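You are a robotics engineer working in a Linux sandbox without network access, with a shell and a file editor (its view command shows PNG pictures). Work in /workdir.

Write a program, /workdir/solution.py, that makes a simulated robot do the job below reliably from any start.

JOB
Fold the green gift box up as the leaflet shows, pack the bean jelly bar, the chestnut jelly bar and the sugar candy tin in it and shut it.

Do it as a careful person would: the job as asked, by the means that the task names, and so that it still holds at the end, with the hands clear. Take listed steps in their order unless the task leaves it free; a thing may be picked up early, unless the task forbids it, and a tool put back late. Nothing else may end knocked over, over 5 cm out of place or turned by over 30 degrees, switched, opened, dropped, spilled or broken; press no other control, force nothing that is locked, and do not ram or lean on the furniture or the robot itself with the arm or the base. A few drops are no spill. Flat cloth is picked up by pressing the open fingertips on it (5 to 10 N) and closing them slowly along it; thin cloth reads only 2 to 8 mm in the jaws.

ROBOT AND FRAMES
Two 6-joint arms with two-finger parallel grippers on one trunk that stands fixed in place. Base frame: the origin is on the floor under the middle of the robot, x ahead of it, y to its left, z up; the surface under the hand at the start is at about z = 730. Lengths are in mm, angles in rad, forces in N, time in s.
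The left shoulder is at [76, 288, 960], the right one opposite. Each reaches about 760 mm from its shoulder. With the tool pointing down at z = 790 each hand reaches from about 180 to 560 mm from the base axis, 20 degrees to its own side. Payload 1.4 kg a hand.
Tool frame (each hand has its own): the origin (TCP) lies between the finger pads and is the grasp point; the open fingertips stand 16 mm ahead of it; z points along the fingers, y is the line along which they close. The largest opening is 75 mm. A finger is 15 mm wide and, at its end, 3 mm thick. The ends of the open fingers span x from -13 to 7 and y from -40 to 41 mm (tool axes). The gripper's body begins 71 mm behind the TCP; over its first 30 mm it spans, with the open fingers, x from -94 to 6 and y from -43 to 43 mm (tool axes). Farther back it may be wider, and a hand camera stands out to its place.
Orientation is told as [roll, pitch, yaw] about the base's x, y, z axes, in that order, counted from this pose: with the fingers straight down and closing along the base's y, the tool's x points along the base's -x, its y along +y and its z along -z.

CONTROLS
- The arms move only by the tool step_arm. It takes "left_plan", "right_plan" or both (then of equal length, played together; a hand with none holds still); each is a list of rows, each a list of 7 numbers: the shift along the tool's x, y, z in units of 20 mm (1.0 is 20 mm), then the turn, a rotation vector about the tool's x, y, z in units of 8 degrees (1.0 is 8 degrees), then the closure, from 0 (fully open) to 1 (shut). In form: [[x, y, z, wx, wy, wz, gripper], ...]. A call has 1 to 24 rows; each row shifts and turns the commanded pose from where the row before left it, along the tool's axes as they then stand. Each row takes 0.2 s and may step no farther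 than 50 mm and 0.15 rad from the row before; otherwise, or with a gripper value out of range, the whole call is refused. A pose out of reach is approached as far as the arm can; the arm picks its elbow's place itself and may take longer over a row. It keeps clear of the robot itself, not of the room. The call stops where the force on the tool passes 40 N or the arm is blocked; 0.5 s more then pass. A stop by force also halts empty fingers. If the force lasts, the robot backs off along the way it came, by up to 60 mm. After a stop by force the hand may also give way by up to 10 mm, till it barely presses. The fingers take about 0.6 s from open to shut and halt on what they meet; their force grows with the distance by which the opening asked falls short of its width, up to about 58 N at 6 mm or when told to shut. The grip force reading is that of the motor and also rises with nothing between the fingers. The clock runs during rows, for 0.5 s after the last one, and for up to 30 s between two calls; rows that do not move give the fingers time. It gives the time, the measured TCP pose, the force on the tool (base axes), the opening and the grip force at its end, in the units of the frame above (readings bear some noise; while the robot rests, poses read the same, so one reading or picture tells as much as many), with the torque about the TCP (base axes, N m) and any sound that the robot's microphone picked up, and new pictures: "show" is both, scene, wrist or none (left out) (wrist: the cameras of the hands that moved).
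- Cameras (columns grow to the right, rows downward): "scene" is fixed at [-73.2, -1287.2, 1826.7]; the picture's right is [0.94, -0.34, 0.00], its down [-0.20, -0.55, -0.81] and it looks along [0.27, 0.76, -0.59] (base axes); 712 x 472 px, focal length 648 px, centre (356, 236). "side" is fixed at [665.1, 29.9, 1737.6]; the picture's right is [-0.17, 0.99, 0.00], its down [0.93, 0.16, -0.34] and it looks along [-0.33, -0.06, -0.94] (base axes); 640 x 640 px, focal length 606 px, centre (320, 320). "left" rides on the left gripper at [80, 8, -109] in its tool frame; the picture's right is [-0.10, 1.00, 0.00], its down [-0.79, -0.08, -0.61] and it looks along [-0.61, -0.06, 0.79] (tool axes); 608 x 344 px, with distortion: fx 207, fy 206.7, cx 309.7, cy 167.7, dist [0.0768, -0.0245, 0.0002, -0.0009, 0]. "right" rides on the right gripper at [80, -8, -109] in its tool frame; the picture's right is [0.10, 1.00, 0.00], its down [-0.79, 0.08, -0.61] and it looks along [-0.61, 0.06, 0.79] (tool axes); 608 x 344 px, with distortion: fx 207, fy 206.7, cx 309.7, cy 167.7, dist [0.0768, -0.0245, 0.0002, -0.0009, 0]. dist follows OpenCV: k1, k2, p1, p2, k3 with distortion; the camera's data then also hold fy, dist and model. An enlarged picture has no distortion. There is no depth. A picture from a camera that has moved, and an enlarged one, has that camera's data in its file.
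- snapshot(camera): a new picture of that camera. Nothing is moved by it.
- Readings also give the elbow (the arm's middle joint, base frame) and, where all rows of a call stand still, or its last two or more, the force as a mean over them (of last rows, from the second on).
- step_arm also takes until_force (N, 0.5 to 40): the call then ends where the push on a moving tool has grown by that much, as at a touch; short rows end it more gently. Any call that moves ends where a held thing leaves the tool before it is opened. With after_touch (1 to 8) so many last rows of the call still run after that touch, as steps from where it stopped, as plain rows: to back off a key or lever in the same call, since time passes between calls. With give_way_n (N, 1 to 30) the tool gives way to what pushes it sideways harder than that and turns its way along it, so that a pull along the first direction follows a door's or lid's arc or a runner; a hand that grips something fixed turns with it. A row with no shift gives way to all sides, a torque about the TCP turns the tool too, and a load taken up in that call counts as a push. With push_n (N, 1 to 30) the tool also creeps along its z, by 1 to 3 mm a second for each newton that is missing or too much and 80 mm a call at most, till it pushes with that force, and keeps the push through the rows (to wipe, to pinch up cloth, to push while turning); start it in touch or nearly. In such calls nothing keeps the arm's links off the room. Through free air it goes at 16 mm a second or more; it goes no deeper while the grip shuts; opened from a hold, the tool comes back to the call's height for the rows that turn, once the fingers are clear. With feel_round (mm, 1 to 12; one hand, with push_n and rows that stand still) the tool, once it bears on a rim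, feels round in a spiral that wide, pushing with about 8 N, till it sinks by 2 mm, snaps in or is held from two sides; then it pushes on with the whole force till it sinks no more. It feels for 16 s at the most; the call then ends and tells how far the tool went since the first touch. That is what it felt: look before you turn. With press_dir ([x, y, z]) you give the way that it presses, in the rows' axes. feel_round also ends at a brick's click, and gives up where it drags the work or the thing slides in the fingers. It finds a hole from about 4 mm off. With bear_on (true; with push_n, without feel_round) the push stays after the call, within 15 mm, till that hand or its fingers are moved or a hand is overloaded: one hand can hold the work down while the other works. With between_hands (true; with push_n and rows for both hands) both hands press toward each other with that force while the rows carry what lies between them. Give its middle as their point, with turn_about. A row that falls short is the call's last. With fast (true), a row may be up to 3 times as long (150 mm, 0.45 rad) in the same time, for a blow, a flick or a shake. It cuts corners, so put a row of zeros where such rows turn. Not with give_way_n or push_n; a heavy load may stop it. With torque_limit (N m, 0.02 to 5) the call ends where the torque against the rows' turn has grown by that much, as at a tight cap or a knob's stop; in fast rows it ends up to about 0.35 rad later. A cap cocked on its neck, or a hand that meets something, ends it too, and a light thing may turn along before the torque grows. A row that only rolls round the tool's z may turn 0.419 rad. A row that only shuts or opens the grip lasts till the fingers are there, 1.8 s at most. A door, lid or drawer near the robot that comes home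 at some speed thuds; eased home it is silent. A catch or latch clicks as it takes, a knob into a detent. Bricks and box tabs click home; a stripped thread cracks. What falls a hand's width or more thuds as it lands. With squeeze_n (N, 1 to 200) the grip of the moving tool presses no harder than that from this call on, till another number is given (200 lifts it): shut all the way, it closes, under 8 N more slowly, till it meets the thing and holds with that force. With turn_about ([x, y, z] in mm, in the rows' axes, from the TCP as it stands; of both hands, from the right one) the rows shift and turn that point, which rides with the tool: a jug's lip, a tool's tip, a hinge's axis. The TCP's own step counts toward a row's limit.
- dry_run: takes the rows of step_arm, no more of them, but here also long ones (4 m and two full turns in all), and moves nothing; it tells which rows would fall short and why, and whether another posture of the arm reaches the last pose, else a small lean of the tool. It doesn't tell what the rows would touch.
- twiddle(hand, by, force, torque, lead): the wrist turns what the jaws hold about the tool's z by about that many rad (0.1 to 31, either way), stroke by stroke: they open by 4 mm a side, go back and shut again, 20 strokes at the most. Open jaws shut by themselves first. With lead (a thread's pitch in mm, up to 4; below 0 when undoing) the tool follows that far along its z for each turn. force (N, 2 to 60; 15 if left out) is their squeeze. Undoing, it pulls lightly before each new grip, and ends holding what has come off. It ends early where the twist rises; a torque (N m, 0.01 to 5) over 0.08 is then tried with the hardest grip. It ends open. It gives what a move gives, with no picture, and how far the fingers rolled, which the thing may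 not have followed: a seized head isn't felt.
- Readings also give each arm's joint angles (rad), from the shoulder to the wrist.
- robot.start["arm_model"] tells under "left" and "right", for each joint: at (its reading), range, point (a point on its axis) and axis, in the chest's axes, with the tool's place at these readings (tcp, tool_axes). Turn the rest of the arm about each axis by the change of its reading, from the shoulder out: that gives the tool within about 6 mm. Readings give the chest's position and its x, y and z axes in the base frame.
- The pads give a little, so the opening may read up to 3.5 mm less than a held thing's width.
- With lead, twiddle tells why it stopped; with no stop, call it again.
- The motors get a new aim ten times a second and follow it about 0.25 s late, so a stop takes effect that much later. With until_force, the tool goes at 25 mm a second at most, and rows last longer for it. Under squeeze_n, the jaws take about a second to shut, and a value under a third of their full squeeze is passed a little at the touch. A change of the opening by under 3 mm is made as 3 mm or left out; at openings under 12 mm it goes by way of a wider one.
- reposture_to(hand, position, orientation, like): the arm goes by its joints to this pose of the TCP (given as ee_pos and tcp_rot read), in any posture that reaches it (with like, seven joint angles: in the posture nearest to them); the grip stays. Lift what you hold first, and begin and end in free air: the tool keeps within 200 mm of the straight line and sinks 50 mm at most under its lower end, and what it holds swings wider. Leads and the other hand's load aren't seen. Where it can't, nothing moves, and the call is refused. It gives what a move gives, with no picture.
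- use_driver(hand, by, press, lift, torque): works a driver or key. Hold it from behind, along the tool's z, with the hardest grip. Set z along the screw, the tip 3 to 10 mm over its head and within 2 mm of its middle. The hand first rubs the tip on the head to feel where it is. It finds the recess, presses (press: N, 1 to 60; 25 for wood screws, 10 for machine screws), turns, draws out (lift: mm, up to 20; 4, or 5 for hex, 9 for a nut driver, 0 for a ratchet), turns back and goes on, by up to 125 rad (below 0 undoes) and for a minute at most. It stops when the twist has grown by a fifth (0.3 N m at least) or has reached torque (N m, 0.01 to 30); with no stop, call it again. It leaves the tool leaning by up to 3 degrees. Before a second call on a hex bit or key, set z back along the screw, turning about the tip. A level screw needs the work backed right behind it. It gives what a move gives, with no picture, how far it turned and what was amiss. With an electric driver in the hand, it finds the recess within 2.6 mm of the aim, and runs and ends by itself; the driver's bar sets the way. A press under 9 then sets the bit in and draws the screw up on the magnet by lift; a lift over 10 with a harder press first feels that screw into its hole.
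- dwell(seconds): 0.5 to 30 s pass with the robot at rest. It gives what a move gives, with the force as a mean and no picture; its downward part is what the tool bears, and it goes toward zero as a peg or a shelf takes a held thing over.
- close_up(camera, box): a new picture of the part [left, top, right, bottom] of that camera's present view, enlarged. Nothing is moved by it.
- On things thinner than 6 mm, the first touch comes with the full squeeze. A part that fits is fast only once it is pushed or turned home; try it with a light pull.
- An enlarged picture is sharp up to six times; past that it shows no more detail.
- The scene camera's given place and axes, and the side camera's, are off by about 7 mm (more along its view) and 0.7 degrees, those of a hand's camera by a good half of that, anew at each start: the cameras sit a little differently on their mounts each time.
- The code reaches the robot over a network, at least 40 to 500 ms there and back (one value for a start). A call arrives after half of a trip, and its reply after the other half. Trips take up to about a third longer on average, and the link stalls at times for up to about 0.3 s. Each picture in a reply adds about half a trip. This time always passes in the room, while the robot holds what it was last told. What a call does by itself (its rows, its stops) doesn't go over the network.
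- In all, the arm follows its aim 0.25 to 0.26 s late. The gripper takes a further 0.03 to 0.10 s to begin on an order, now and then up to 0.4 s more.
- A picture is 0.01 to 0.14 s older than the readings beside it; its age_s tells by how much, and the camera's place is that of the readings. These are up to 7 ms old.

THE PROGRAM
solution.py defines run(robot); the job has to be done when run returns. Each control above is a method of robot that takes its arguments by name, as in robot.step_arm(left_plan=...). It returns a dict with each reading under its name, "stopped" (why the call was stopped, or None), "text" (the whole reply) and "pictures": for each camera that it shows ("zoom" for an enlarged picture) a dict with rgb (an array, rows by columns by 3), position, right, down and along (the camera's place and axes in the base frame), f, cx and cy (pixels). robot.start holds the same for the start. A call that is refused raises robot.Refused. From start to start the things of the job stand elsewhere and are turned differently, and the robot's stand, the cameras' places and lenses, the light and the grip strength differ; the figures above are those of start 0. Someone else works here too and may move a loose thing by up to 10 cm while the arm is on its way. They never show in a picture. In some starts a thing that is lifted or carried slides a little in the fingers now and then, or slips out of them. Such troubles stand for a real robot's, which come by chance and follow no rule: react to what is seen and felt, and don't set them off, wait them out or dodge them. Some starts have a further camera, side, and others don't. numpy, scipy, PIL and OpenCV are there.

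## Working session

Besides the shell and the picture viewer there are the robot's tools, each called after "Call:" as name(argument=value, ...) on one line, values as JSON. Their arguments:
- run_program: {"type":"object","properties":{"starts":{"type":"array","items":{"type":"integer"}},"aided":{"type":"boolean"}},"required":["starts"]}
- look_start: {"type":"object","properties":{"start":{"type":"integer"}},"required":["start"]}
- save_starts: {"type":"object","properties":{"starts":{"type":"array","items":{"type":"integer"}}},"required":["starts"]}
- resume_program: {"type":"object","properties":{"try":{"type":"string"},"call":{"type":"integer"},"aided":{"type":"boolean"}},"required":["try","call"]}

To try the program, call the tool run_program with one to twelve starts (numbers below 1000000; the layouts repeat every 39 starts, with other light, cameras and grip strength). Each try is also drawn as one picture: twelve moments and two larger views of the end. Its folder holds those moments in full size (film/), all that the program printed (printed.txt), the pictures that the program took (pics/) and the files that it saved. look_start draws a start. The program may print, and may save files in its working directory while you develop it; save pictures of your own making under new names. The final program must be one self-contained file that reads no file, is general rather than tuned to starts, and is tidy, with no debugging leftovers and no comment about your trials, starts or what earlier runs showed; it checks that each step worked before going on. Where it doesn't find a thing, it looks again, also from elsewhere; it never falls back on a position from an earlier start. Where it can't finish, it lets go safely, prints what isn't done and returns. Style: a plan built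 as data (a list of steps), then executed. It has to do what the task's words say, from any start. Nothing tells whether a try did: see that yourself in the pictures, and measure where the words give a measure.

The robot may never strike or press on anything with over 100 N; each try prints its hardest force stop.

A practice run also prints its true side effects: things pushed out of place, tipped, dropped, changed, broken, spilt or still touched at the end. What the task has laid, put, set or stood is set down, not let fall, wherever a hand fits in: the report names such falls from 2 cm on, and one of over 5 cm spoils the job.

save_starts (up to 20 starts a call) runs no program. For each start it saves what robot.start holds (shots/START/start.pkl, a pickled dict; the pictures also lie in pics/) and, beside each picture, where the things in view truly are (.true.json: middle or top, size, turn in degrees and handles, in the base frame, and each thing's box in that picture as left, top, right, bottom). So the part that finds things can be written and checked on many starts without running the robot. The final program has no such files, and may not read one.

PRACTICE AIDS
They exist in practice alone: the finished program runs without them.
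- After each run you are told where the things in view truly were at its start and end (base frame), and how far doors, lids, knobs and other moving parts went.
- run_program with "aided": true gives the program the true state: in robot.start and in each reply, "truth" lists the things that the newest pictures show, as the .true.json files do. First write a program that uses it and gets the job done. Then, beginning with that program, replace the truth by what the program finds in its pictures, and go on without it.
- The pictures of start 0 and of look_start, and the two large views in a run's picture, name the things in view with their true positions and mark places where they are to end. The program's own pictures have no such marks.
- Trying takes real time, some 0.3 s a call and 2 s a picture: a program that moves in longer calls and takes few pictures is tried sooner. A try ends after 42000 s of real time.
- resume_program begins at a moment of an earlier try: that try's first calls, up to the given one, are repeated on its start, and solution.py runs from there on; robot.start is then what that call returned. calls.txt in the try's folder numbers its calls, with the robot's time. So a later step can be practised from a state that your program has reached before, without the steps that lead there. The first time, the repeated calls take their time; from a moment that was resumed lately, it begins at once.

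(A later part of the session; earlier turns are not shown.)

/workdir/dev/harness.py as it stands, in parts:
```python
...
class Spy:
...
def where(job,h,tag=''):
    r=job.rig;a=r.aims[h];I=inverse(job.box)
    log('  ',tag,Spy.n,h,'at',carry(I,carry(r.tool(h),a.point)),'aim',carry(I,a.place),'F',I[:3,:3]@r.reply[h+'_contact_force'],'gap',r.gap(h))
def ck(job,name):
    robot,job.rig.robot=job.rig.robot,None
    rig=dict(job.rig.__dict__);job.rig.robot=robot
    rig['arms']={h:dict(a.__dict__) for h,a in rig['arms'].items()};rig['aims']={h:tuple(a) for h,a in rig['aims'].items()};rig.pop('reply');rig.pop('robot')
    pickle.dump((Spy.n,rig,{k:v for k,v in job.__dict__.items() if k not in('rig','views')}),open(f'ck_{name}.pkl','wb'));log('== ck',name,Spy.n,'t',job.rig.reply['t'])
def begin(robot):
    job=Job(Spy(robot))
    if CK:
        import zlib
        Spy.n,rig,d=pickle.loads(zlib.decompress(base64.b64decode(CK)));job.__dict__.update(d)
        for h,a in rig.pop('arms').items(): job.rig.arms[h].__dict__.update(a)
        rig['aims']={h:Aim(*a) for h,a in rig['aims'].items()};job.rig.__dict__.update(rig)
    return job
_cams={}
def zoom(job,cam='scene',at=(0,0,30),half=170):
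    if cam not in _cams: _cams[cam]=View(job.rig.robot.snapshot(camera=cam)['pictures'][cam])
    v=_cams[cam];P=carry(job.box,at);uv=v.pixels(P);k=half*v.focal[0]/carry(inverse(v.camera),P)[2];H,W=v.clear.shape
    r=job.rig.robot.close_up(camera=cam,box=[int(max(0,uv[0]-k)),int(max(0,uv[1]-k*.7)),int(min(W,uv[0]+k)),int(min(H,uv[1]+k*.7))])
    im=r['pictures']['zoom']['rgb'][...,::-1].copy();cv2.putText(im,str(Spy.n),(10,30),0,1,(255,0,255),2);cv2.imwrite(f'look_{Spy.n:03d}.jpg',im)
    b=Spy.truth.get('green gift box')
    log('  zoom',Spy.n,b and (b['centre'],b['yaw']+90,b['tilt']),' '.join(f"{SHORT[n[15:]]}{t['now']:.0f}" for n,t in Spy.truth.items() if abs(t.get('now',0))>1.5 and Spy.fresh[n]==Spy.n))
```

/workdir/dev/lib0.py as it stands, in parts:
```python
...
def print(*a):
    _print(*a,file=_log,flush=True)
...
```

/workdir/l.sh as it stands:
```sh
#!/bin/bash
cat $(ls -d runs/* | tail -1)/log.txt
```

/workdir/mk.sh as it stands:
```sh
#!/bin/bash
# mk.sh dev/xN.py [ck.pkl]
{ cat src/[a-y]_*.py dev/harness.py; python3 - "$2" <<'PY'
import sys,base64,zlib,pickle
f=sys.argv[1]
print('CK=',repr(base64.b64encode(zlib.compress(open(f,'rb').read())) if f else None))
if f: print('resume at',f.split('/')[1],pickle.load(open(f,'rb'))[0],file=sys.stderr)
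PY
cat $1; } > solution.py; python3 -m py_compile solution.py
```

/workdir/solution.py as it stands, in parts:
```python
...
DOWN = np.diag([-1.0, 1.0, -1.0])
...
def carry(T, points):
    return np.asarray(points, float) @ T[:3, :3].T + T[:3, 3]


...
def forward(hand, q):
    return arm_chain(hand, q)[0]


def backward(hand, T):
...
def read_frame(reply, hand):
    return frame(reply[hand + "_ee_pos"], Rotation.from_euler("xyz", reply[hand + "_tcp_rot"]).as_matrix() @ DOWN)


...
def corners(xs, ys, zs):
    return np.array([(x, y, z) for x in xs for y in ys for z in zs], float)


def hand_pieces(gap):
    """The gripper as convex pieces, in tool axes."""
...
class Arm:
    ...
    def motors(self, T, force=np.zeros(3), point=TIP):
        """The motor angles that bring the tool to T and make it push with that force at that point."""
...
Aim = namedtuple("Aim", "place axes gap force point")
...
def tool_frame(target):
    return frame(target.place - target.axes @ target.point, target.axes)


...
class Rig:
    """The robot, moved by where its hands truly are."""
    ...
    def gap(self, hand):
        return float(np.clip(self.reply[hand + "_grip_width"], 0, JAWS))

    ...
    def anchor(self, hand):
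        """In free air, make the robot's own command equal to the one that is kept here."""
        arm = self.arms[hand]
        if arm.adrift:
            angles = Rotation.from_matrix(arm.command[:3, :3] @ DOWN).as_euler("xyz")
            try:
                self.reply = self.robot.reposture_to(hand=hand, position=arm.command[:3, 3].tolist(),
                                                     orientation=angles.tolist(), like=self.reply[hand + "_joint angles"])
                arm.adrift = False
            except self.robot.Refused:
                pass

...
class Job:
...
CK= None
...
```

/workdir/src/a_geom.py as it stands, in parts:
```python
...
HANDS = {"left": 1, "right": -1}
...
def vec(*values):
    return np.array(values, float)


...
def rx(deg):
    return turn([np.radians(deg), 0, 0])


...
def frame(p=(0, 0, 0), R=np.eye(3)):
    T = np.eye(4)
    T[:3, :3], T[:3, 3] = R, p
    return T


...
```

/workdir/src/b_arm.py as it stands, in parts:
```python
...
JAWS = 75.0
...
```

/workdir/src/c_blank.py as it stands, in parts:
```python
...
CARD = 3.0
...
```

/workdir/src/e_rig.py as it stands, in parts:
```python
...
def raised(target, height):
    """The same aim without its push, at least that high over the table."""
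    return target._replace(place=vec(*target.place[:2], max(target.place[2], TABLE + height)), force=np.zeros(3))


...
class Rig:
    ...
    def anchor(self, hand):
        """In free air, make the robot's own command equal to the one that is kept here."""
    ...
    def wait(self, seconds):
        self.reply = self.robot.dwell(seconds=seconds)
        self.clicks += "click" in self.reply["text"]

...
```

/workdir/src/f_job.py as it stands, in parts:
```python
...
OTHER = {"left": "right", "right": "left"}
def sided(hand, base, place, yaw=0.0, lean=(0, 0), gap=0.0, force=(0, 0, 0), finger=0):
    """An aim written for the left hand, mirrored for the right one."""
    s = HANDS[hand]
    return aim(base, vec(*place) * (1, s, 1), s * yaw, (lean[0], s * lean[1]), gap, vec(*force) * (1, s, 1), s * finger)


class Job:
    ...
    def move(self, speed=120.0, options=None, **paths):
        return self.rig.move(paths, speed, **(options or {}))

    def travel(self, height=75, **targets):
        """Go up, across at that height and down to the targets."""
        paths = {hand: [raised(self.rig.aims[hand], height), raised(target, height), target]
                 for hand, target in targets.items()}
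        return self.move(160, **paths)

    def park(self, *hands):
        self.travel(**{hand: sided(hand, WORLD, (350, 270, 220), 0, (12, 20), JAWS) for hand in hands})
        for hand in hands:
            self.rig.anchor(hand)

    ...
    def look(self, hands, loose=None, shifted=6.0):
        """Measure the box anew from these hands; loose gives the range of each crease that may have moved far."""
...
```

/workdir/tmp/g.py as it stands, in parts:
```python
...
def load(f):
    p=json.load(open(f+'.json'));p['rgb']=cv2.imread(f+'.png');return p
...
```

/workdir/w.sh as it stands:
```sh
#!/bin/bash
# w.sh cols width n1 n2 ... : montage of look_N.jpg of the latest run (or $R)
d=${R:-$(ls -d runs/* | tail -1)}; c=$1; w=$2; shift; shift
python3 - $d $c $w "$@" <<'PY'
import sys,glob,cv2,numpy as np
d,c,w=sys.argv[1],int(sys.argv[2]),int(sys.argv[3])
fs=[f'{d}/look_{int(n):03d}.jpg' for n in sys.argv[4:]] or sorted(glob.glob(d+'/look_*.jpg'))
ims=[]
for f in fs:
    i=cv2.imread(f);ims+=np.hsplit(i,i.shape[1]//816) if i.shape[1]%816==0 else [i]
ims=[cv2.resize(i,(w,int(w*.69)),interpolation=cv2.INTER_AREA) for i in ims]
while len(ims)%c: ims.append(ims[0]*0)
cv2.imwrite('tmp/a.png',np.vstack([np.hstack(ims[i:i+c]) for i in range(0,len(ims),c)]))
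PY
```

Call:
run_program(starts=[17], aided=true)

```text
start 17: the program ran to its end; ended at 70 s after 35 calls; force stops 0; side effects: none; picture: runs/018_start17/film.png
truly, at the start (base frame, mm): green gift box middle [393.0, 41.0, 731.0], turned -78.0 degrees; bean jelly bar middle [400.0, 340.0, 739.0], turned -83.0 degrees; green gift box inside top [394.0, 41.0, 733.0], turned -78.0 degrees; chestnut jelly bar middle [511.0, 240.0, 739.0], turned -125.0 degrees; sugar candy tin middle [324.0, -154.0, 739.0], turned -108.0 degrees; green gift box inner wall middle [268.0, 15.0, 731.0], turned to -0.0 degrees (shut 90.0, open 0.0); green gift box wall top middle [291.0, 20.0, 731.0], turned to -0.0 degrees (shut 90.0, open 0.0); green gift box front wall middle [315.0, 25.0, 731.0], turned to -0.0 degrees (shut 90.0, open 0.0); green gift box right front ear middle [333.0, -75.0, 731.0], turned to -0.0 degrees (shut 90.0, open 0.0); green gift box left side middle [372.0, 141.0, 731.0], turned to 0.0 degrees (shut 90.0, open 0.0); green gift box left back ear middle [450.0, 157.0, 731.0], turned to 0.0 degrees (shut 90.0, open 0.0); green gift box left front ear middle [293.0, 124.0, 731.0], turned to -0.0 degrees (shut 90.0, open 0.0); green gift box right side middle [413.0, -59.0, 731.0], turned to 0.0 degrees (shut 90.0, open 0.0); green gift box left lid wing middle [528.0, 162.0, 731.0], turned to 0.0 degrees (shut 90.0, open 0.0); green gift box back wall middle [471.0, 57.0, 731.0], turned to -0.0 degrees (shut 90.0, open 0.0); green gift box right back ear middle [491.0, -43.0, 731.0], turned to 0.0 degrees (shut 90.0, open 0.0)
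truly, at the end (base frame, mm): green gift box middle [405.0, 10.0, 732.0], turned -78.0 degrees; bean jelly bar middle [400.0, 340.0, 739.0], turned -83.0 degrees; green gift box inside top [407.0, 11.0, 733.0], turned -78.0 degrees; chestnut jelly bar middle [511.0, 240.0, 739.0], turned -125.0 degrees; sugar candy tin middle [324.0, -154.0, 739.0], turned -108.0 degrees; green gift box right side middle [426.0, -90.0, 732.0], turned to 0.0 degrees (shut 90.0, open 0.0); green gift box back wall middle [483.0, 27.0, 732.0], turned to -0.0 degrees (shut 90.0, open 0.0); green gift box right back ear middle [503.0, -73.0, 732.0], turned to 0.0 degrees (shut 90.0, open 0.0); green gift box front wall middle [327.0, -6.0, 732.0], turned to 0.0 degrees (shut 90.0, open 0.0); green gift box right front ear middle [346.0, -106.0, 732.0], turned to 0.0 degrees (shut 90.0, open 0.0); green gift box wall top middle [303.0, -11.0, 732.0], turned to -0.0 degrees (shut 90.0, open 0.0); green gift box lid middle [556.0, 42.0, 731.0], turned to 0.0 degrees (shut 90.0, open 0.0); green gift box right lid wing middle [577.0, -48.0, 732.0], turned to 0.0 degrees (shut 90.0, open 0.0); green gift box inner wall middle [280.0, -16.0, 732.0], turned to -0.0 degrees (shut 90.0, open 0.0); green gift box left side middle [384.0, 110.0, 732.0], turned to 0.0 degrees (shut 90.0, open 0.0); green gift box left back ear middle [462.0, 126.0, 732.0], turned to 0.0 degrees (shut 90.0, open 0.0)
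truly, parts that move: green gift box inner wall turns from 90 (shut) to 0 (open) degrees: -0 at the start, -0 to -0 on the way, -0 at the end; green gift box wall top turns from 90 (shut) to 0 (open) degrees: -0 at the start, -0 to -0 on the way, -0 at the end; green gift box front wall turns from 90 (shut) to 0 (open) degrees: -0 at the start, -0 to -0 on the way, 0 at the end; green gift box right front ear turns from 90 (shut) to 0 (open) degrees: -0 at the start, -0 to -0 on the way, 0 at the end; green gift box left side turns from 90 (shut) to 0 (open) degrees: 0 at the start, 0 to 0 on the way, 0 at the end; green gift box left back ear turns from 90 (shut) to 0 (open) degrees: 0 at the start, 0 to 0 on the way, 0 at the end; green gift box left front ear turns from 90 (shut) to 0 (open) degrees: -0 at the start, -0 to -0 on the way, 0 at the end; green gift box right side turns from 90 (shut) to 0 (open) degrees: 0 at the start, 0 to 0 on the way, 0 at the end
```

```bash
cd /workdir; ./l.sh; tail -3 $(ls -d runs/* | tail -1)/calls.txt
```

```text
misfit [3.1 1.4 2.7 1.9 2.4 1.5 2.5 3.  2.2 2.1]
left [ 0.9  0.1  0.4  7.6 -1.2  0.5] [17.9  2.1 -5.6 -0.4  2.7  3. ]
right [-0.4  0.3  0.5 -1.4  0.6 -2.2] [-17.9  -2.1   4.2   4.4   3.7   3. ]
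== ck cal 23 t 46.6
   press 25 right at [-1.4  1.   2.4] aim [0. 0. 3.] F [ 0.2 -0.6  7.9] gap 74.9
   dragged 26 right at [ 11.6 -32.6   2.8] aim [ 13.2 -44.2   3. ] F [-5.4 -0.   6.1] gap 74.8
   !! 27 right hand out of reach, approached as far as the arm can: row 8 (row 8: joint 4 at its end (1 is at the shoulder); short by 5.0 mm and 0.035 rad)
  look 29 hit 164/2 box [387.6  13.8 730. ] [-0.   0.  11.8] ([403.0, 14.0, 732.0], 12.0, 0) 
   press 31 right at [-1.7  0.9  1.8] aim [0. 0. 3.] F [0.7 0.5 7.6] gap 74.9
   dragged 32 right at [ 5.7 -5.9  2.9] aim [  9.3 -16.1   3. ] F [1.  2.9 5.1] gap 74.8
   !! 33 right hand out of reach, approached as far as the arm can: row 8 (row 8: joint 4 at its end (1 is at the shoulder); short by 7.0 mm and 0.035 rad)
  look 35 hit 157/1 box [389.7  10.3 730. ] [ 0.   0.  11.6] ([405.0, 10.0, 732.0], 12.0, 0) 
== ck placed 35 t 69.0
33 69.0 s step_arm
34 69.2 s snapshot
35 69.8 s snapshot
```

```bash
cd /workdir; cat >> src/f_job.py <<'EOF'
    def pin(self, hand, base, place, lean, yaw=0.0, push=15):
        """Hold the blank down with that hand's fingertips."""
        touch = sided(hand, base, (*place, CARD), yaw, lean)
        self.travel(**{hand: raised(touch, 12)})
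        self.move(50, **{hand: [touch, touch._replace(force=vec(0, 0, -push))]})

    def raise_flap(self, hand, base, length, over, back=0.0):
        """Press a finger pad on a lying flap's edge, roll the flap up by friction and on past upright."""
        def arc(angle, radius, gap, inward, onward):
            out, on = vec(0, np.cos(np.radians(angle)), np.sin(np.radians(angle))), rx(angle)[:, 2]
            place = vec(0, 0, CARD / 2) + radius * out - CARD / 2 * on
            return sided(hand, base, place, 0, (back, 10), gap, onward * on - inward * out, finger=1)

        self.travel(**{hand: raised(arc(0, length + 7, 60, 0, 0), 10)})
        self.move(40, **{hand: [arc(0, length + 7, 60, 0, -3), arc(0, length, 60, 9, -3), arc(0, length, 60, 9, -1)]})
        where(self, hand, 'edge')
        self.move(25, **{hand: [arc(8, length, 60, 8, 1), arc(25, length, 60, 7, 1.5), arc(45, length, 55, 5, 2),
                                arc(65, length, 45, 2, 2)]})
        where(self, hand, 'up')
        self.move(40, **{hand: [arc(78, length - 11, 35, 0, 2), arc(105, length - 11, 25, 0, 3), arc(over, length - 11, 25, 0, 4)]})
        where(self, hand, 'over')


EOF
cat > dev/x2.py <<'EOF'
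def run(robot):
    job=begin(robot);rig=job.rig
    job.move(right=[sided('right',job.box,(0,60,100),0,(0,20))]);rig.anchor('right')
    for h in ('left','right'):
        o=OTHER[h];s=HANDS[h]
        job.travel(**{h:sided(h,job.box,(0,135,75),0,(0,10),60,finger=1)})
        job.pin(o,job.box,(0,25),(-10,25));where(job,o,'pin')
        job.look([h])
        job.raise_flap(h,job.box@frame((0,s*81.5,0)),41.2,140)
        job.folds[h+' side']=138;job.look([h,o]);rig.wait(8);zoom(job)
        job.move(60,**{h:[sided(h,job.box,(0,80,55),0,(0,10),25,finger=1),sided(h,job.box,(0,80,90),0,(10,15),JAWS)]})
        job.look([h],{h+' side':(0,100)})
    ck(job,'sides')
EOF
./mk.sh dev/x2.py runs/018_start17/ck_placed.pkl
```

```text
resume at 018_start17 35
```

Call:
resume_program(try="018_start17", call=35, aided=true)

```text
start 17: the program crashed; ended at 70 s after 0 calls; force stops 0; side effects: none; picture: runs/019_start17/film.png
truly, at the start (base frame, mm): green gift box middle [393.0, 41.0, 731.0], turned -78.0 degrees; bean jelly bar middle [400.0, 340.0, 739.0], turned -83.0 degrees; green gift box inside top [394.0, 41.0, 733.0], turned -78.0 degrees; chestnut jelly bar middle [511.0, 240.0, 739.0], turned -125.0 degrees; sugar candy tin middle [324.0, -154.0, 739.0], turned -108.0 degrees; green gift box inner wall middle [268.0, 15.0, 731.0], turned to -0.0 degrees (shut 90.0, open 0.0); green gift box wall top middle [291.0, 20.0, 731.0], turned to -0.0 degrees (shut 90.0, open 0.0); green gift box front wall middle [315.0, 25.0, 731.0], turned to -0.0 degrees (shut 90.0, open 0.0); green gift box right front ear middle [333.0, -75.0, 731.0], turned to -0.0 degrees (shut 90.0, open 0.0); green gift box left side middle [372.0, 141.0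, 731.0], turned to 0.0 degrees (shut 90.0, open 0.0); green gift box left back ear middle [450.0, 157.0, 731.0], turned to 0.0 degrees (shut 90.0, open 0.0); green gift box left front ear middle [293.0, 124.0, 731.0], turned to -0.0 degrees (shut 90.0, open 0.0); green gift box right side middle [413.0, -59.0, 731.0], turned to 0.0 degrees (shut 90.0, open 0.0); green gift box left lid wing middle [528.0, 162.0, 731.0], turned to 0.0 degrees (shut 90.0, open 0.0); green gift box back wall middle [471.0, 57.0, 731.0], turned to -0.0 degrees (shut 90.0, open 0.0); green gift box right back ear middle [491.0, -43.0, 731.0], turned to 0.0 degrees (shut 90.0, open 0.0)
truly, at the end (base frame, mm): green gift box middle [405.0, 10.0, 732.0], turned -78.0 degrees; bean jelly bar middle [400.0, 340.0, 739.0], turned -83.0 degrees; green gift box inside top [407.0, 11.0, 733.0], turned -78.0 degrees; chestnut jelly bar middle [511.0, 240.0, 739.0], turned -125.0 degrees; sugar candy tin middle [324.0, -154.0, 739.0], turned -108.0 degrees; green gift box right side middle [426.0, -90.0, 732.0], turned to 0.0 degrees (shut 90.0, open 0.0); green gift box back wall middle [483.0, 27.0, 732.0], turned to -0.0 degrees (shut 90.0, open 0.0); green gift box right back ear middle [503.0, -73.0, 732.0], turned to 0.0 degrees (shut 90.0, open 0.0); green gift box front wall middle [327.0, -6.0, 732.0], turned to 0.0 degrees (shut 90.0, open 0.0); green gift box right front ear middle [346.0, -106.0, 732.0], turned to 0.0 degrees (shut 90.0, open 0.0); green gift box wall top middle [303.0, -11.0, 732.0], turned to -0.0 degrees (shut 90.0, open 0.0); green gift box lid middle [556.0, 42.0, 731.0], turned to 0.0 degrees (shut 90.0, open 0.0); green gift box right lid wing middle [577.0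, -48.0, 732.0], turned to 0.0 degrees (shut 90.0, open 0.0); green gift box inner wall middle [280.0, -16.0, 732.0], turned to -0.0 degrees (shut 90.0, open 0.0); green gift box left side middle [384.0, 110.0, 732.0], turned to 0.0 degrees (shut 90.0, open 0.0); green gift box left back ear middle [462.0, 126.0, 732.0], turned to 0.0 degrees (shut 90.0, open 0.0)
truly, parts that move: green gift box inner wall turns from 90 (shut) to 0 (open) degrees: -0 at the start, -0 to -0 on the way, -0 at the end; green gift box wall top turns from 90 (shut) to 0 (open) degrees: -0 at the start, -0 to -0 on the way, -0 at the end; green gift box front wall turns from 90 (shut) to 0 (open) degrees: -0 at the start, -0 to -0 on the way, 0 at the end; green gift box right front ear turns from 90 (shut) to 0 (open) degrees: -0 at the start, -0 to -0 on the way, 0 at the end; green gift box left side turns from 90 (shut) to 0 (open) degrees: 0 at the start, 0 to 0 on the way, 0 at the end; green gift box left back ear turns from 90 (shut) to 0 (open) degrees: 0 at the start, 0 to 0 on the way, 0 at the end; green gift box left front ear turns from 90 (shut) to 0 (open) degrees: -0 at the start, -0 to -0 on the way, 0 at the end; green gift box right side turns from 90 (shut) to 0 (open) degrees: 0 at the start, 0 to 0 on the way, 0 at the end
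Traceback (most recent call last):
  File "solution.py", line 795, in run
    job=begin(robot);rig=job.rig
  File "solution.py", line 778, in begin
    job=Job(Spy(robot))
  File "solution.py", line 654, in __init__
    self.rig = Rig(robot)
               ~~~^^^^^^^
  File "solution.py", line 545, in __init__
    self.arms = {hand: Arm(hand, robot.start) for hand in HANDS}
                       ~~~^^^^^^^^^^^^^^^^^^^
  File "solution.py", line 163, in __init__
    self.read_mount = inverse(self.command) @ camera_frame(reply["pictures"][hand])
                                                           ~~~~~~~~~~~~~~~~~^^^^^^
KeyError: 'left'
```

```bash
cd /workdir; ./l.sh; ./w.sh 3 520
```

```text
Traceback (most recent call last):
  File "<stdin>", line 9, in <module>
    return _nx.concatenate(arrs, 0, dtype=dtype, casting=casting)
           ~~~~~~~~~~~~~~~^^^^^^^^^^^^^^^^^^^^^^^^^^^^^^^^^^^^^^^
ValueError: need at least one array to concatenate
```

View /workdir/tmp/a.png

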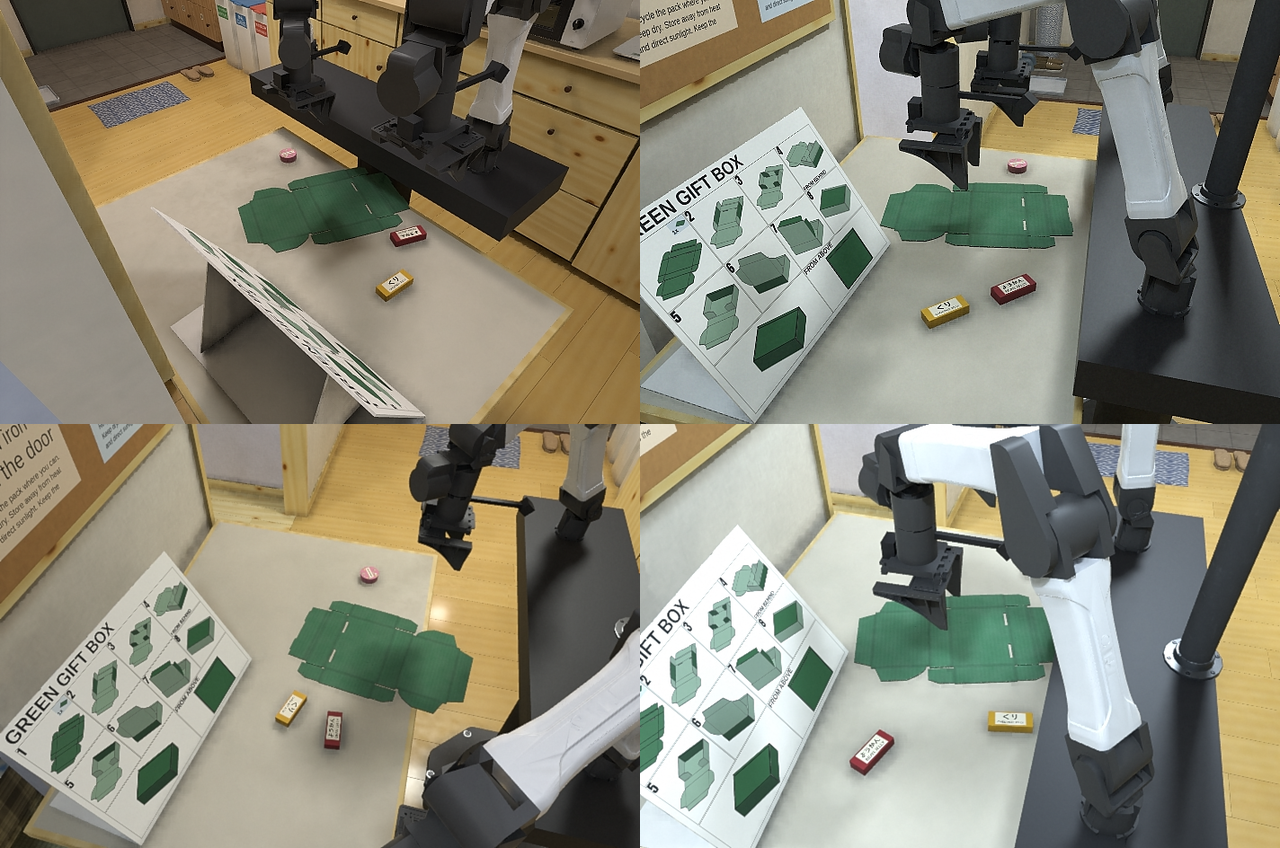

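```bash
cd /workdir; python3 - <<'EOF'
s=open('dev/harness.py').read()
s=s.replace("rig.pop('reply');","rig['reply']={k:v for k,v in rig['reply'].items() if k not in('pictures','truth')};")
a=s.index('def begin');b=s.index('_cams={}')
s=s[:a]+'''def begin(robot):
    if not CK: return Job(Spy(robot))
    import zlib
    Spy.n,rig,d=pickle.loads(zlib.decompress(base64.b64decode(CK)))
    sp=Spy(robot);sp.start=dict(rig['reply'],pictures={h:dict(position=[0,0,0],right=[1,0,0],down=[0,1,0],along=[0,0,1]) for h in HANDS})
    job=Job(sp);job.__dict__.update(d)
    for h,a in rig.pop('arms').items(): job.rig.arms[h].__dict__.update(a)
    rig['aims']={h:Aim(*a) for h,a in rig['aims'].items()};job.rig.__dict__.update(rig)
    if type(robot).__name__=='Mock': robot.attach(job)
    return job
'''+s[b:]
open('dev/harness.py','w').write(s)
EOF
cat > dev/mock.py <<'EOF'
# offline kinematic check of solution.py (needs a checkpoint)
import os,sys
os.makedirs('/workdir/tmp/mock',exist_ok=True);os.chdir('/workdir/tmp/mock')
exec(open('/workdir/solution.py').read())
from scipy.spatial import cKDTree,ConvexHull
def cloud(gap):
    out=[]
    for p in hand_pieces(gap)+[corners((68,95),(-14,14),(-128,-98)),corners((-20,70),(-5,5),(-150,-125))]:
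        t=np.linspace(0,1,6)[:,None,None,None];out.append((p[:,None]*t+p[None]*(1-t)).reshape(-1,3))
    return np.unique(np.round(np.vstack(out)/4)*4,axis=0)
CL={g:cloud(g) for g in range(0,76,15)}
class Mock:
    class Refused(Exception): pass
    start={}
    def attach(s,job): s.job=job;s.cmd={h:a.command.copy() for h,a in job.rig.arms.items()};s.g={h:job.rig.aims[h].gap for h in HANDS};s.t=job.rig.reply['t'];s.prev=dict(job.rig.aims)
    def rep(s):
        r=dict(t=s.t,text='t:',stopped=None)
        for h in HANDS:
            a=s.job.rig.aims[h];T=forward(h,s.job.rig.arms[h].motors(tool_frame(a)))
            r.update({h+'_ee_pos':T[:3,3],h+'_tcp_rot':Rotation.from_matrix(T[:3,:3]@DOWN).as_euler('xyz'),h+'_grip_width':s.g[h],h+'_contact_force':-a.force,h+'_joint angles':[0]*7})
        return r
    def step_arm(s,**kw):
        for h in HANDS:
            for row in kw.get(h+'_plan',[]): s.g[h]=75*(1-row[6])
            if h+'_plan' in kw: n=len(kw[h+'_plan']);assert n<=24
        s.t+=.2*n+.7;msg={}
        for t in (.33,.66,1):
            C={}
            for h in HANDS:
                a=TR[h][min(len(TR[h])-1,int(t*len(TR[h])))] if h+'_plan' in kw else s.job.rig.aims[h]
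                T=tool_frame(a);q=np.degrees(backward(h,T));C[h]=carry(T,CL[int(round(a.gap/15))*15])
                if abs(q[3])>78 or abs(q[4])>80 or abs(q[5])>110 or q[2]<45: msg[h+'q']=q.round()
                d=np.linalg.norm(np.maximum(0,np.c_[C[h][:,0]-165,815-C[h][:,2],C[h][:,2]-895]),axis=1).min()
                if d<15: msg[h+'plate']=round(d)
            d=cKDTree(C['left']).query(C['right'])[0].min()
            if d<20: msg['hands']=round(d)
        if msg: print('call',Spy.n+1,msg)
        return s.rep()
    def dwell(s,seconds): s.t+=seconds;return s.rep()
    def reposture_to(s,**kw): return s.rep()
TR={};_rows=Rig.rows
def rows(self,hand,targets): TR[hand]=targets;return _rows(self,hand,targets)
Rig.rows=rows
def _look(self,hands,*a,**k): Spy.n+=len(hands)
Job.look=_look
def zoom(*a,**k): Spy.n+=1
m=Mock();run(m);print('mock ok t=%.0f'%m.t)
EOF
./mk.sh dev/x2.py runs/018_start17/ck_placed.pkl; python3 dev/mock.py
```

```text
resume at 018_start17 35
Traceback (most recent call last):
  File "/workdir/dev/mock.py", line 47, in <module>
    m=Mock();run(m);print('mock ok t=%.0f'%m.t)
             ~~~^^^
  File "<string>", line 797, in run
  File "<string>", line 781, in begin
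KeyError: 'reply'
```

```bash
cd /workdir; python3 - <<'EOF'
import pickle
for f in ('a_geom','b_arm'): exec(open(f'src/{f}.py').read())
n,rig,d=pickle.load(open('runs/018_start17/ck_placed.pkl','rb'))
r=dict(t=69,text='',stopped=None)
for h in HANDS:
    T=rig['arms'][h]['command']
    r.update({h+'_ee_pos':T[:3,3],h+'_tcp_rot':Rotation.from_matrix(T[:3,:3]@DOWN).as_euler('xyz'),h+'_grip_width':75})
rig['reply']=r
import os;os.makedirs('tmp/018_start17',exist_ok=True)
pickle.dump((n,rig,d),open('tmp/018_start17/ck_placed.pkl','wb'))
EOF
./mk.sh dev/x2.py tmp/018_start17/ck_placed.pkl; python3 dev/mock.py
```

```text
call 36 {'leftq': array([  5.,  30.,  77.,  89., -19.,  -9.])}
mock ok t=131resume at 018_start17 35
```

Call:
resume_program(try="018_start17", call=35, aided=true)

```text
start 17: the program ran to its end; ended at 141 s after 31 calls; force stops 0; side effects: sweets box is still touched; picture: runs/020_start17/film.png
truly, at the start (base frame, mm): green gift box middle [393.0, 41.0, 731.0], turned -78.0 degrees; bean jelly bar middle [400.0, 340.0, 739.0], turned -83.0 degrees; green gift box inside top [394.0, 41.0, 733.0], turned -78.0 degrees; chestnut jelly bar middle [511.0, 240.0, 739.0], turned -125.0 degrees; sugar candy tin middle [324.0, -154.0, 739.0], turned -108.0 degrees; green gift box inner wall middle [268.0, 15.0, 731.0], turned to -0.0 degrees (shut 90.0, open 0.0); green gift box wall top middle [291.0, 20.0, 731.0], turned to -0.0 degrees (shut 90.0, open 0.0); green gift box front wall middle [315.0, 25.0, 731.0], turned to -0.0 degrees (shut 90.0, open 0.0); green gift box right front ear middle [333.0, -75.0, 731.0], turned to -0.0 degrees (shut 90.0, open 0.0); green gift box left side middle [372.0, 141.0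, 731.0], turned to 0.0 degrees (shut 90.0, open 0.0); green gift box left back ear middle [450.0, 157.0, 731.0], turned to 0.0 degrees (shut 90.0, open 0.0); green gift box left front ear middle [293.0, 124.0, 731.0], turned to -0.0 degrees (shut 90.0, open 0.0); green gift box right side middle [413.0, -59.0, 731.0], turned to 0.0 degrees (shut 90.0, open 0.0); green gift box left lid wing middle [528.0, 162.0, 731.0], turned to 0.0 degrees (shut 90.0, open 0.0); green gift box back wall middle [471.0, 57.0, 731.0], turned to -0.0 degrees (shut 90.0, open 0.0); green gift box right back ear middle [491.0, -43.0, 731.0], turned to 0.0 degrees (shut 90.0, open 0.0)
truly, at the end (base frame, mm): green gift box middle [402.0, 13.0, 731.0], turned -78.0 degrees; bean jelly bar middle [400.0, 340.0, 739.0], turned -83.0 degrees; green gift box inside top [403.0, 13.0, 733.0], turned -78.0 degrees; chestnut jelly bar middle [511.0, 240.0, 739.0], turned -125.0 degrees; sugar candy tin middle [324.0, -154.0, 739.0], turned -108.0 degrees; green gift box left side middle [381.0, 113.0, 732.0], turned to 0.0 degrees (shut 90.0, open 0.0); green gift box back wall middle [480.0, 29.0, 731.0], turned to 0.0 degrees (shut 90.0, open 0.0); green gift box front wall middle [323.0, -4.0, 732.0], turned to 0.0 degrees (shut 90.0, open 0.0); green gift box left back ear middle [459.0, 128.0, 732.0], turned to 0.0 degrees (shut 90.0, open 0.0); green gift box right side middle [422.0, -88.0, 732.0], turned to 0.0 degrees (shut 90.0, open 0.0); green gift box left front ear middle [301.0, 96.0, 732.0], turned to 0.0 degrees (shut 90.0, open 0.0); green gift box wall top middle [300.0, -8.0, 732.0], turned to -0.0 degrees (shut 90.0, open 0.0); green gift box right back ear middle [500.0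, -71.0, 732.0], turned to 0.0 degrees (shut 90.0, open 0.0); green gift box inner wall middle [277.0, -13.0, 732.0], turned to -0.0 degrees (shut 90.0, open 0.0); green gift box right front ear middle [342.0, -104.0, 732.0], turned to 0.0 degrees (shut 90.0, open 0.0); green gift box lid middle [553.0, 44.0, 731.0], turned to -0.0 degrees (shut 90.0, open 0.0)
truly, parts that move: green gift box inner wall turns from 90 (shut) to 0 (open) degrees: -0 at the start, -0 to -0 on the way, -0 at the end; green gift box wall top turns from 90 (shut) to 0 (open) degrees: -0 at the start, -0 to -0 on the way, -0 at the end; green gift box front wall turns from 90 (shut) to 0 (open) degrees: -0 at the start, -0 to -0 on the way, 0 at the end; green gift box right front ear turns from 90 (shut) to 0 (open) degrees: -0 at the start, -0 to -0 on the way, 0 at the end; green gift box left side turns from 90 (shut) to 0 (open) degrees: 0 at the start, 0 to 0 on the way, 0 at the end; green gift box left back ear turns from 90 (shut) to 0 (open) degrees: 0 at the start, 0 to 0 on the way, 0 at the end; green gift box left front ear turns from 90 (shut) to 0 (open) degrees: -0 at the start, -0 to -0 on the way, 0 at the end; green gift box right side turns from 90 (shut) to 0 (open) degrees: 0 at the start, 0 to 0.3 on the way, 0 at the end
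```

```bash
cd /workdir; sed -i 's/(350, 270, 220), 0, (12, 20)/(340, 270, 190), 0, (5, 20)/' src/f_job.py; ./l.sh; ./w.sh 3 520
```

```text
   pin 40 right at [ -3.7 -26.7   1.9] aim [  0. -25.   3.] F [-1.2 -1.  17.3] gap 0.0
  look 41 hit 165/8 box [390.3   9.5 730. ] [-0.   0.  11.6] ([405.0, 10.0, 731.0], 12.0, 0) 
   edge 43 left at [19.8 60.  17.6] aim [  0.  122.7   0. ] F [ 0.7 -0.7  1.1] gap 60.5
   up 44 left at [ 5.4 82.5 40.8] aim [  0.  100.3  38.2] F [ 0.2  0.6 -0.3] gap 44.9
   over 45 left at [ 3.3 45.2 20.2] aim [ 0.  59.3 22.1] F [-0.7  0.7  1.7] gap 24.4
  look 47 hit 85/65 box [392.4   9.3 730.1] [-0.  -0.  11.9] ([405.0, 10.0, 731.0], 12.0, 0) LS136(-0) LBE-3(0)
  zoom 50 ([405.0, 10.0, 731.0], 12.0, 0) 
  look 52 hit 94/5 box [391.3   9.8 730.1] [-0.  -0.  11.5] ([405.0, 10.0, 731.0], 12.0, 0) 
   pin 55 left at [-5.4 27.2 -1.2] aim [ 0. 25.  3.] F [ 0.6 -1.7 15.2] gap 0.0
  look 56 hit 169/7 box [387.8   6.5 730.1] [ 0.  -0.  11.4] ([402.0, 7.0, 731.0], 12.0, 0) 
   edge 58 right at [  -0.7 -111.6    1.1] aim [   0.  -122.7    0. ] F [ 1.8 -7.8 -0.7] gap 60.5
   up 59 right at [  0.7 -85.   37.3] aim [   0.  -100.3   38.2] F [-5.7 -2.3 -0.4] gap 46.7
   over 60 right at [ -1.  -46.2  16.2] aim [  0.  -59.3  22.1] F [-1.6 -0.8  0.6] gap 25.1
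  look 62 hit 95/63 box [385.9  10.2 730.1] [ 0.   0.  11.2] ([402.0, 13.0, 731.0], 12.0, 0) BW-3(0) RS134(0)
  zoom 64 ([402.0, 13.0, 731.0], 12.0, 0) 
  look 66 hit 102/1 box [386.1  10.9 730.1] [ 0.   0.  11.4] ([402.0, 13.0, 731.0], 12.0, 0) RS6(0)
== ck sides 66 t 140.5
```

View /workdir/tmp/a.png

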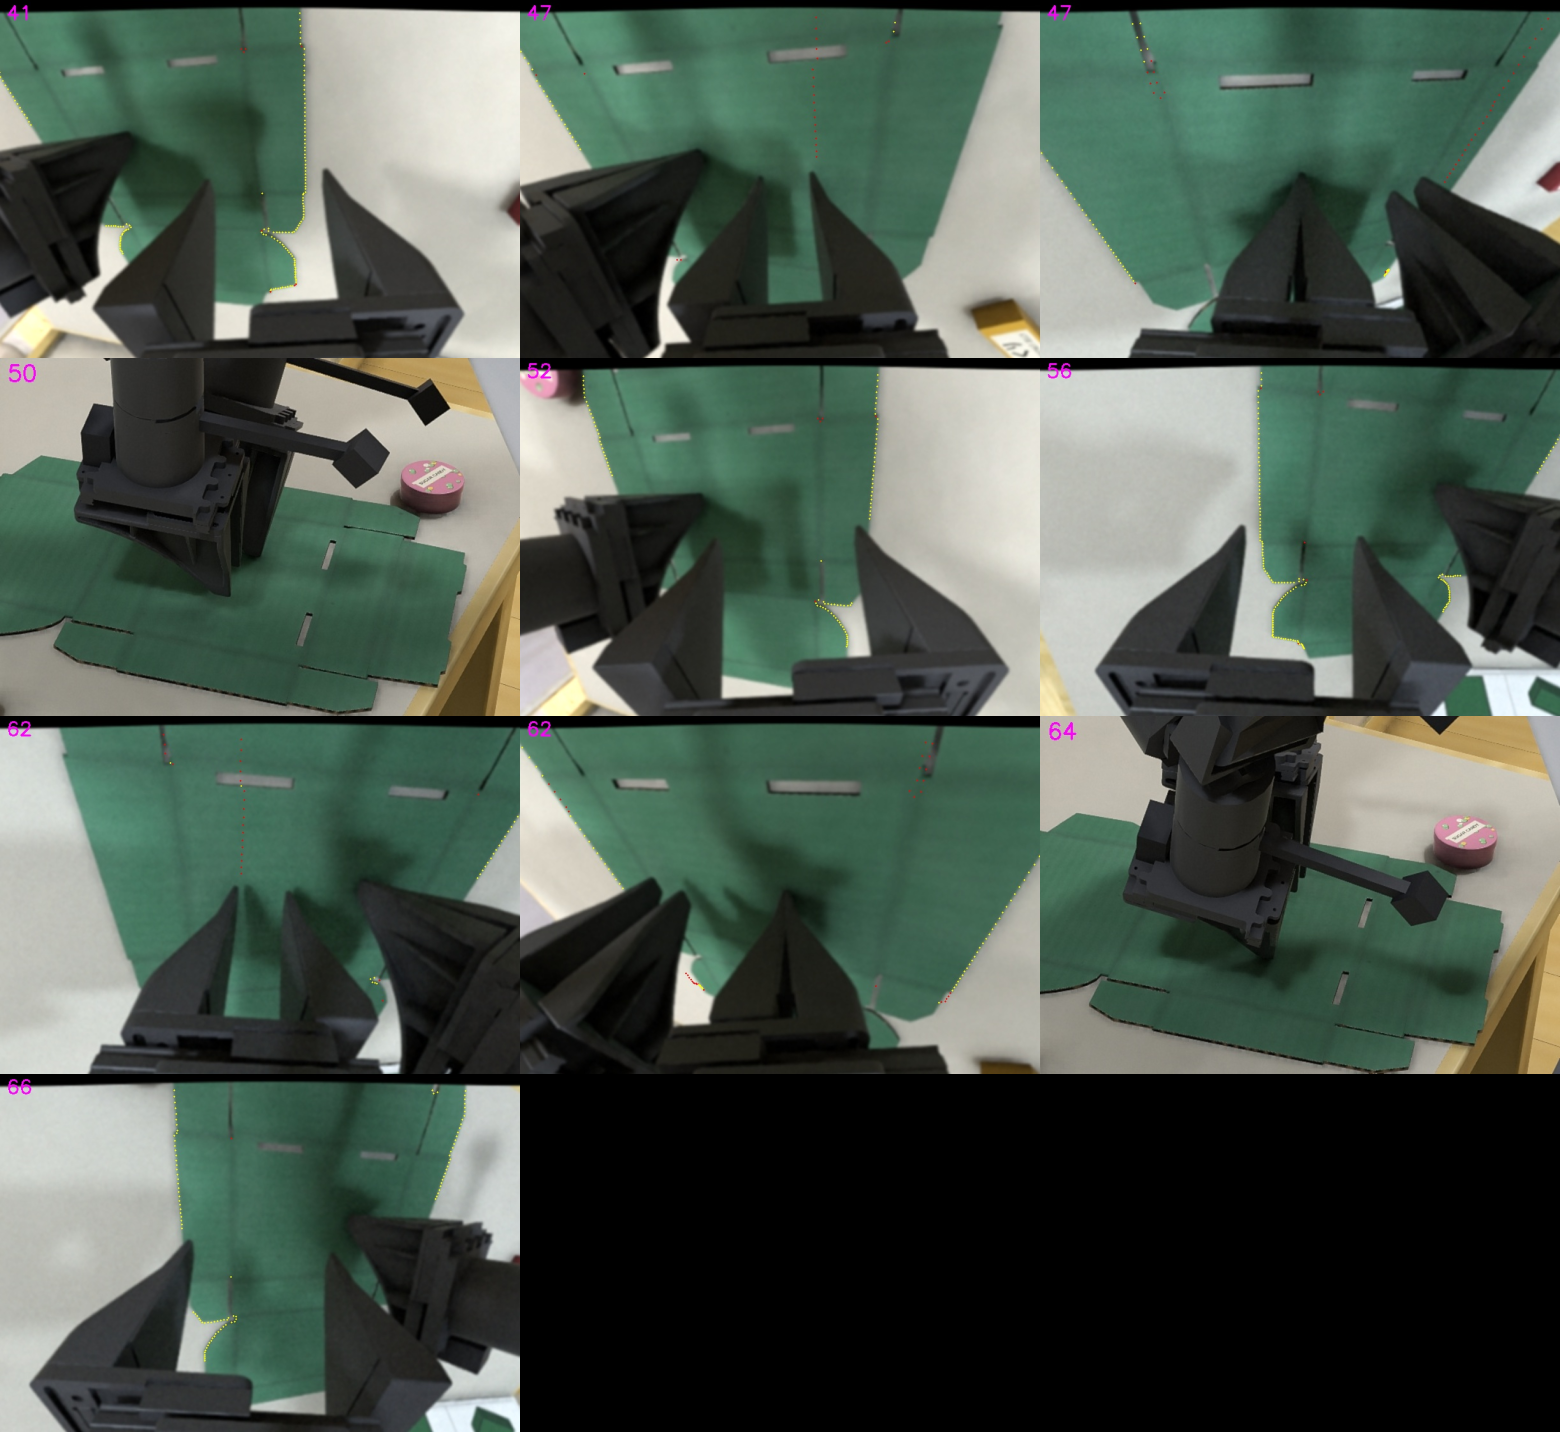

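```bash
cd /workdir; for r in 007 008 009 010 011; do echo "== $r"; sed -n '/^def run/,$p' runs/${r}_start17/solution.py | head -34 | cut -c1-210; grep -E "TRUE|trial|===" runs/${r}_start17/log.txt | sed 's/TRUE (\[[^)]*)//' | cut -c1-60 | tr '\n' ' ' | tr -s ' ' | cut -c1-900; echo; done
```

```text
== 007
def run(robot):
    b=Bot(robot);T=truth(robot.start);bx=T['green gift box'];B=rz(bx['yaw']+90);o=A(*bx['centre'][:2],730)
    W=lambda u,v,z:o+B@A(u,v,z)
    RL=B@rx(-15)@DOWN
    look=lambda:truth(robot.close_up(camera='right',box=[160,70,440,228]))
    b.go(left=tip(W(0,40,25),RL),right=tip(W(0,-140,25),B@DOWN))
    b.go(left=tip(W(0,40,-22),RL),v=10)
    for tilt,g in((0,1),(15,0.5),(35,0.5)):
        print('---',tilt,g)
        RR=B@rx(tilt)@DOWN
        tp=lambda v,z:tip(W(0,v,z),RR,g,(1,-37.5*(1-g),16))
        b.go(right=tp(-140,25))
        b.go(right=[tp(-140,-5),tp(-108,-4)],v=6)
        for z in(5,12,20):
            b.go(right=tp(-108+z*z/82,z),v=3);look()
        b.go(right=tp(-145,25),v=10);look()
 {} {} {'RS': 3.5} {} {} {'RS': 2.7} {'RS': 4.3} {'RS': 0.8} {'RS': 0.8} {} {} {} {} 

== 008
def run(robot):
    b=Bot(robot);T=truth(robot.start);bx=T['green gift box'];B=rz(bx['yaw']+90);o=A(*bx['centre'][:2],730)
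    W=lambda u,v,z:o+B@A(u,v,z)
    RL=B@rx(-15)@DOWN
    look=lambda:truth(robot.close_up(camera='right',box=[160,70,440,228]))
    b.go(left=tip(W(0,50,25),RL),right=tip(W(0,-140,25),B@DOWN))
    b.go(left=[tip(W(0,50,-10),RL),tip(W(0,40,-40),RL)],v=10)
    for tilt,g,v0 in((10,1,-88),(15,0.3,-88),(15,0.3,-75)):
        print('---',tilt,g)
        RR=B@rx(tilt)@DOWN
        tp=lambda v,z:tip(W(0,v,z),RR,g,(1,-37.5*(1-g),16))
        b.go(right=tp(-140,25))
        b.go(right=[tp(-140,-5),tp(v0,-6)],v=6)
        for z in(8,16,24,32):
            b.go(right=tp(v0,z),v=3);look()
        b.go(right=tp(-145,25),v=10);look()
 {} {} {'RS': 5.0} {'RS': 8.4, 'LS': 1.1} {'RS': 9.6, 'LS': 3.2, 'BW': 1.0} {'LS': 1.2} {'LS': 1.2} {'RS': 5.1, 'LS': 1.2} {'RS': 8.3, 'LS': 1.4} {'RS': 8.8, 'LS': 3.3, 'BW': 1.1} {'LS': 1.3} {'LS': 1.3} {'RS': 3.9, 'LS': 1.3} {'RS': 8.7, 'LS': 1.3} {'RS': 10.2, 'LS': 3.0, 'BW': 1.0} {'LS': 1.3} 

== 009
def run(robot):
    b=Bot(robot);T=truth(robot.start);bx=T['green gift box'];B=rz(bx['yaw']+90);o=A(*bx['centre'][:2],730)
    W=lambda u,v,z:o+B@A(u,v,z)
    RL=B@rx(-35)@DOWN
    look=lambda:truth(robot.close_up(camera='right',box=[110,20,490,235]))
    b.go(left=tip(W(0,-30,25),RL),right=tip(W(0,-140,25),B@DOWN))
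    b.go(left=[tip(W(0,-30,-10),RL),tip(W(0,-35,-30),RL)],v=10)
    RR=B@rx(15)@DOWN
    tp=lambda v,z:tip(W(0,v,z),RR,1)
    b.go(right=tp(-140,25))
    b.go(right=[tp(-140,-5),tp(-85,-6)],v=6)
    for v,z in((-85,20),(-83,30),(-80,36),(-75,36),(-70,30),(-130,15),(-70,22),(-130,22),(-60,25),(-130,25),(-48,20),(-130,25)):
        b.go(right=tp(v,z),v=5);look()
    b.rep('left')
    robot.dwell(seconds=10);look()
    robot.dwell(seconds=30);look()
 {} {} {} {} {} {} {} {} {} {} {} {} {} {} {} 

== 010
def run(robot):
    b=Bot(robot);T=truth(robot.start);bx=T['green gift box'];B=rz(bx['yaw']+90);o=A(*bx['centre'][:2],730)
    W=lambda u,v,z:o+B@A(u,v,z)
    RL=B@rx(-30)@DOWN
    look=lambda:truth(robot.close_up(camera='right',box=[110,20,490,235]))
    b.go(left=tip(W(0,-20,25),RL),right=tip(W(0,-140,25),B@DOWN))
    for h in SIDE: print(fk(h,joints(b.last,h))[0]-b.meas(h)[0],np.degrees(ik(h,*b.meas(h))-joints(b.last,h)))
    b.go(left=[tip(W(0,-20,0),RL),push('left',tip(W(0,-20,3),RL),A(0,0,-20))],v=10)
    RR=B@rx(15)@DOWN
    tp=lambda v,z,fv=0,fz=0:push('right',tip(W(0,v,z),RR,1),B@A(0,fv,fz))
    b.go(right=tp(-140,25))
    b.go(right=[tp(-140,0,0,-3),tp(-124,0,2,-3),tp(-124,0,7,-3)],v=6)
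    def arc(a,r=43,fr=7,ft=3):
        c,s=np.cos(np.radians(a)),np.sin(np.radians(a))
        return tp(-81.5-r*c,r*s,fr*c+ft*s,-fr*s+ft*c)
    for a in(10,25,40,55):
        b.go(right=arc(a),v=5,tag=a);look()
    for v,z in((-130,5),(-75,8),(-75,22),(-130,22),(-60,25),(-130,25),(-48,20),(-130,25)):
        b.go(right=tp(v,z),v=8);look()
    b.rep('left')
    robot.dwell(seconds=10);look()
    robot.dwell(seconds=30);look()
 {} {} {} {} {} {} {} {} {} {} {} {} {} {} {} 

== 011
def run(robot):
    b=Bot(robot);T=truth(robot.start);bx=T['green gift box'];B=rz(bx['yaw']+90);o=A(*bx['centre'][:2],730)
    W=lambda u,v,z:o+B@A(u,v,z)
    RL=B@rx(-38)@DOWN
    look=lambda:truth(robot.close_up(camera='right',box=[110,20,490,235]))
    b.go(left=tip(W(0,-10,25),RL),right=tip(W(0,-140,25),B@DOWN))
    for h in SIDE: print(fk(h,joints(b.last,h))[0]-b.meas(h)[0],np.degrees(ik(h,*b.meas(h))-joints(b.last,h)))
    b.go(left=[tip(W(0,-10,0),RL),push('left',tip(W(0,-10,3),RL),A(0,0,-16))],v=10)
    RR=B@rx(2)@DOWN
    tp=lambda v,z,fv=0,fz=0:push('right',tip(W(0,v,z),RR,1),B@A(0,fv,fz))
    b.go(right=tp(-140,25))
    b.go(right=[tp(-140,0,0,-3),tp(-124,0,2,-3),tp(-124,0,7,-3)],v=6)
    def arc(a,r=43,fr=7,ft=3):
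        c,s=np.cos(np.radians(a)),np.sin(np.radians(a))
        return tp(-81.5-r*c,r*s,fr*c+ft*s,-fr*s+ft*c)
    for a in(10,25,40,55):
        b.go(right=arc(a),v=5,tag=a);look()
    for v,z in((-130,5),(-75,8),(-75,22),(-130,22),(-60,25),(-130,25),(-48,20),(-130,25)):
        b.go(right=tp(v,z),v=8);look()
    b.rep('left')
    robot.dwell(seconds=10);look()
    robot.dwell(seconds=30);look()
 {} {'RS': 7.5} {'RS': 11.9} {} {} {} {} {} {} {} {} {} {} {} {} 
```

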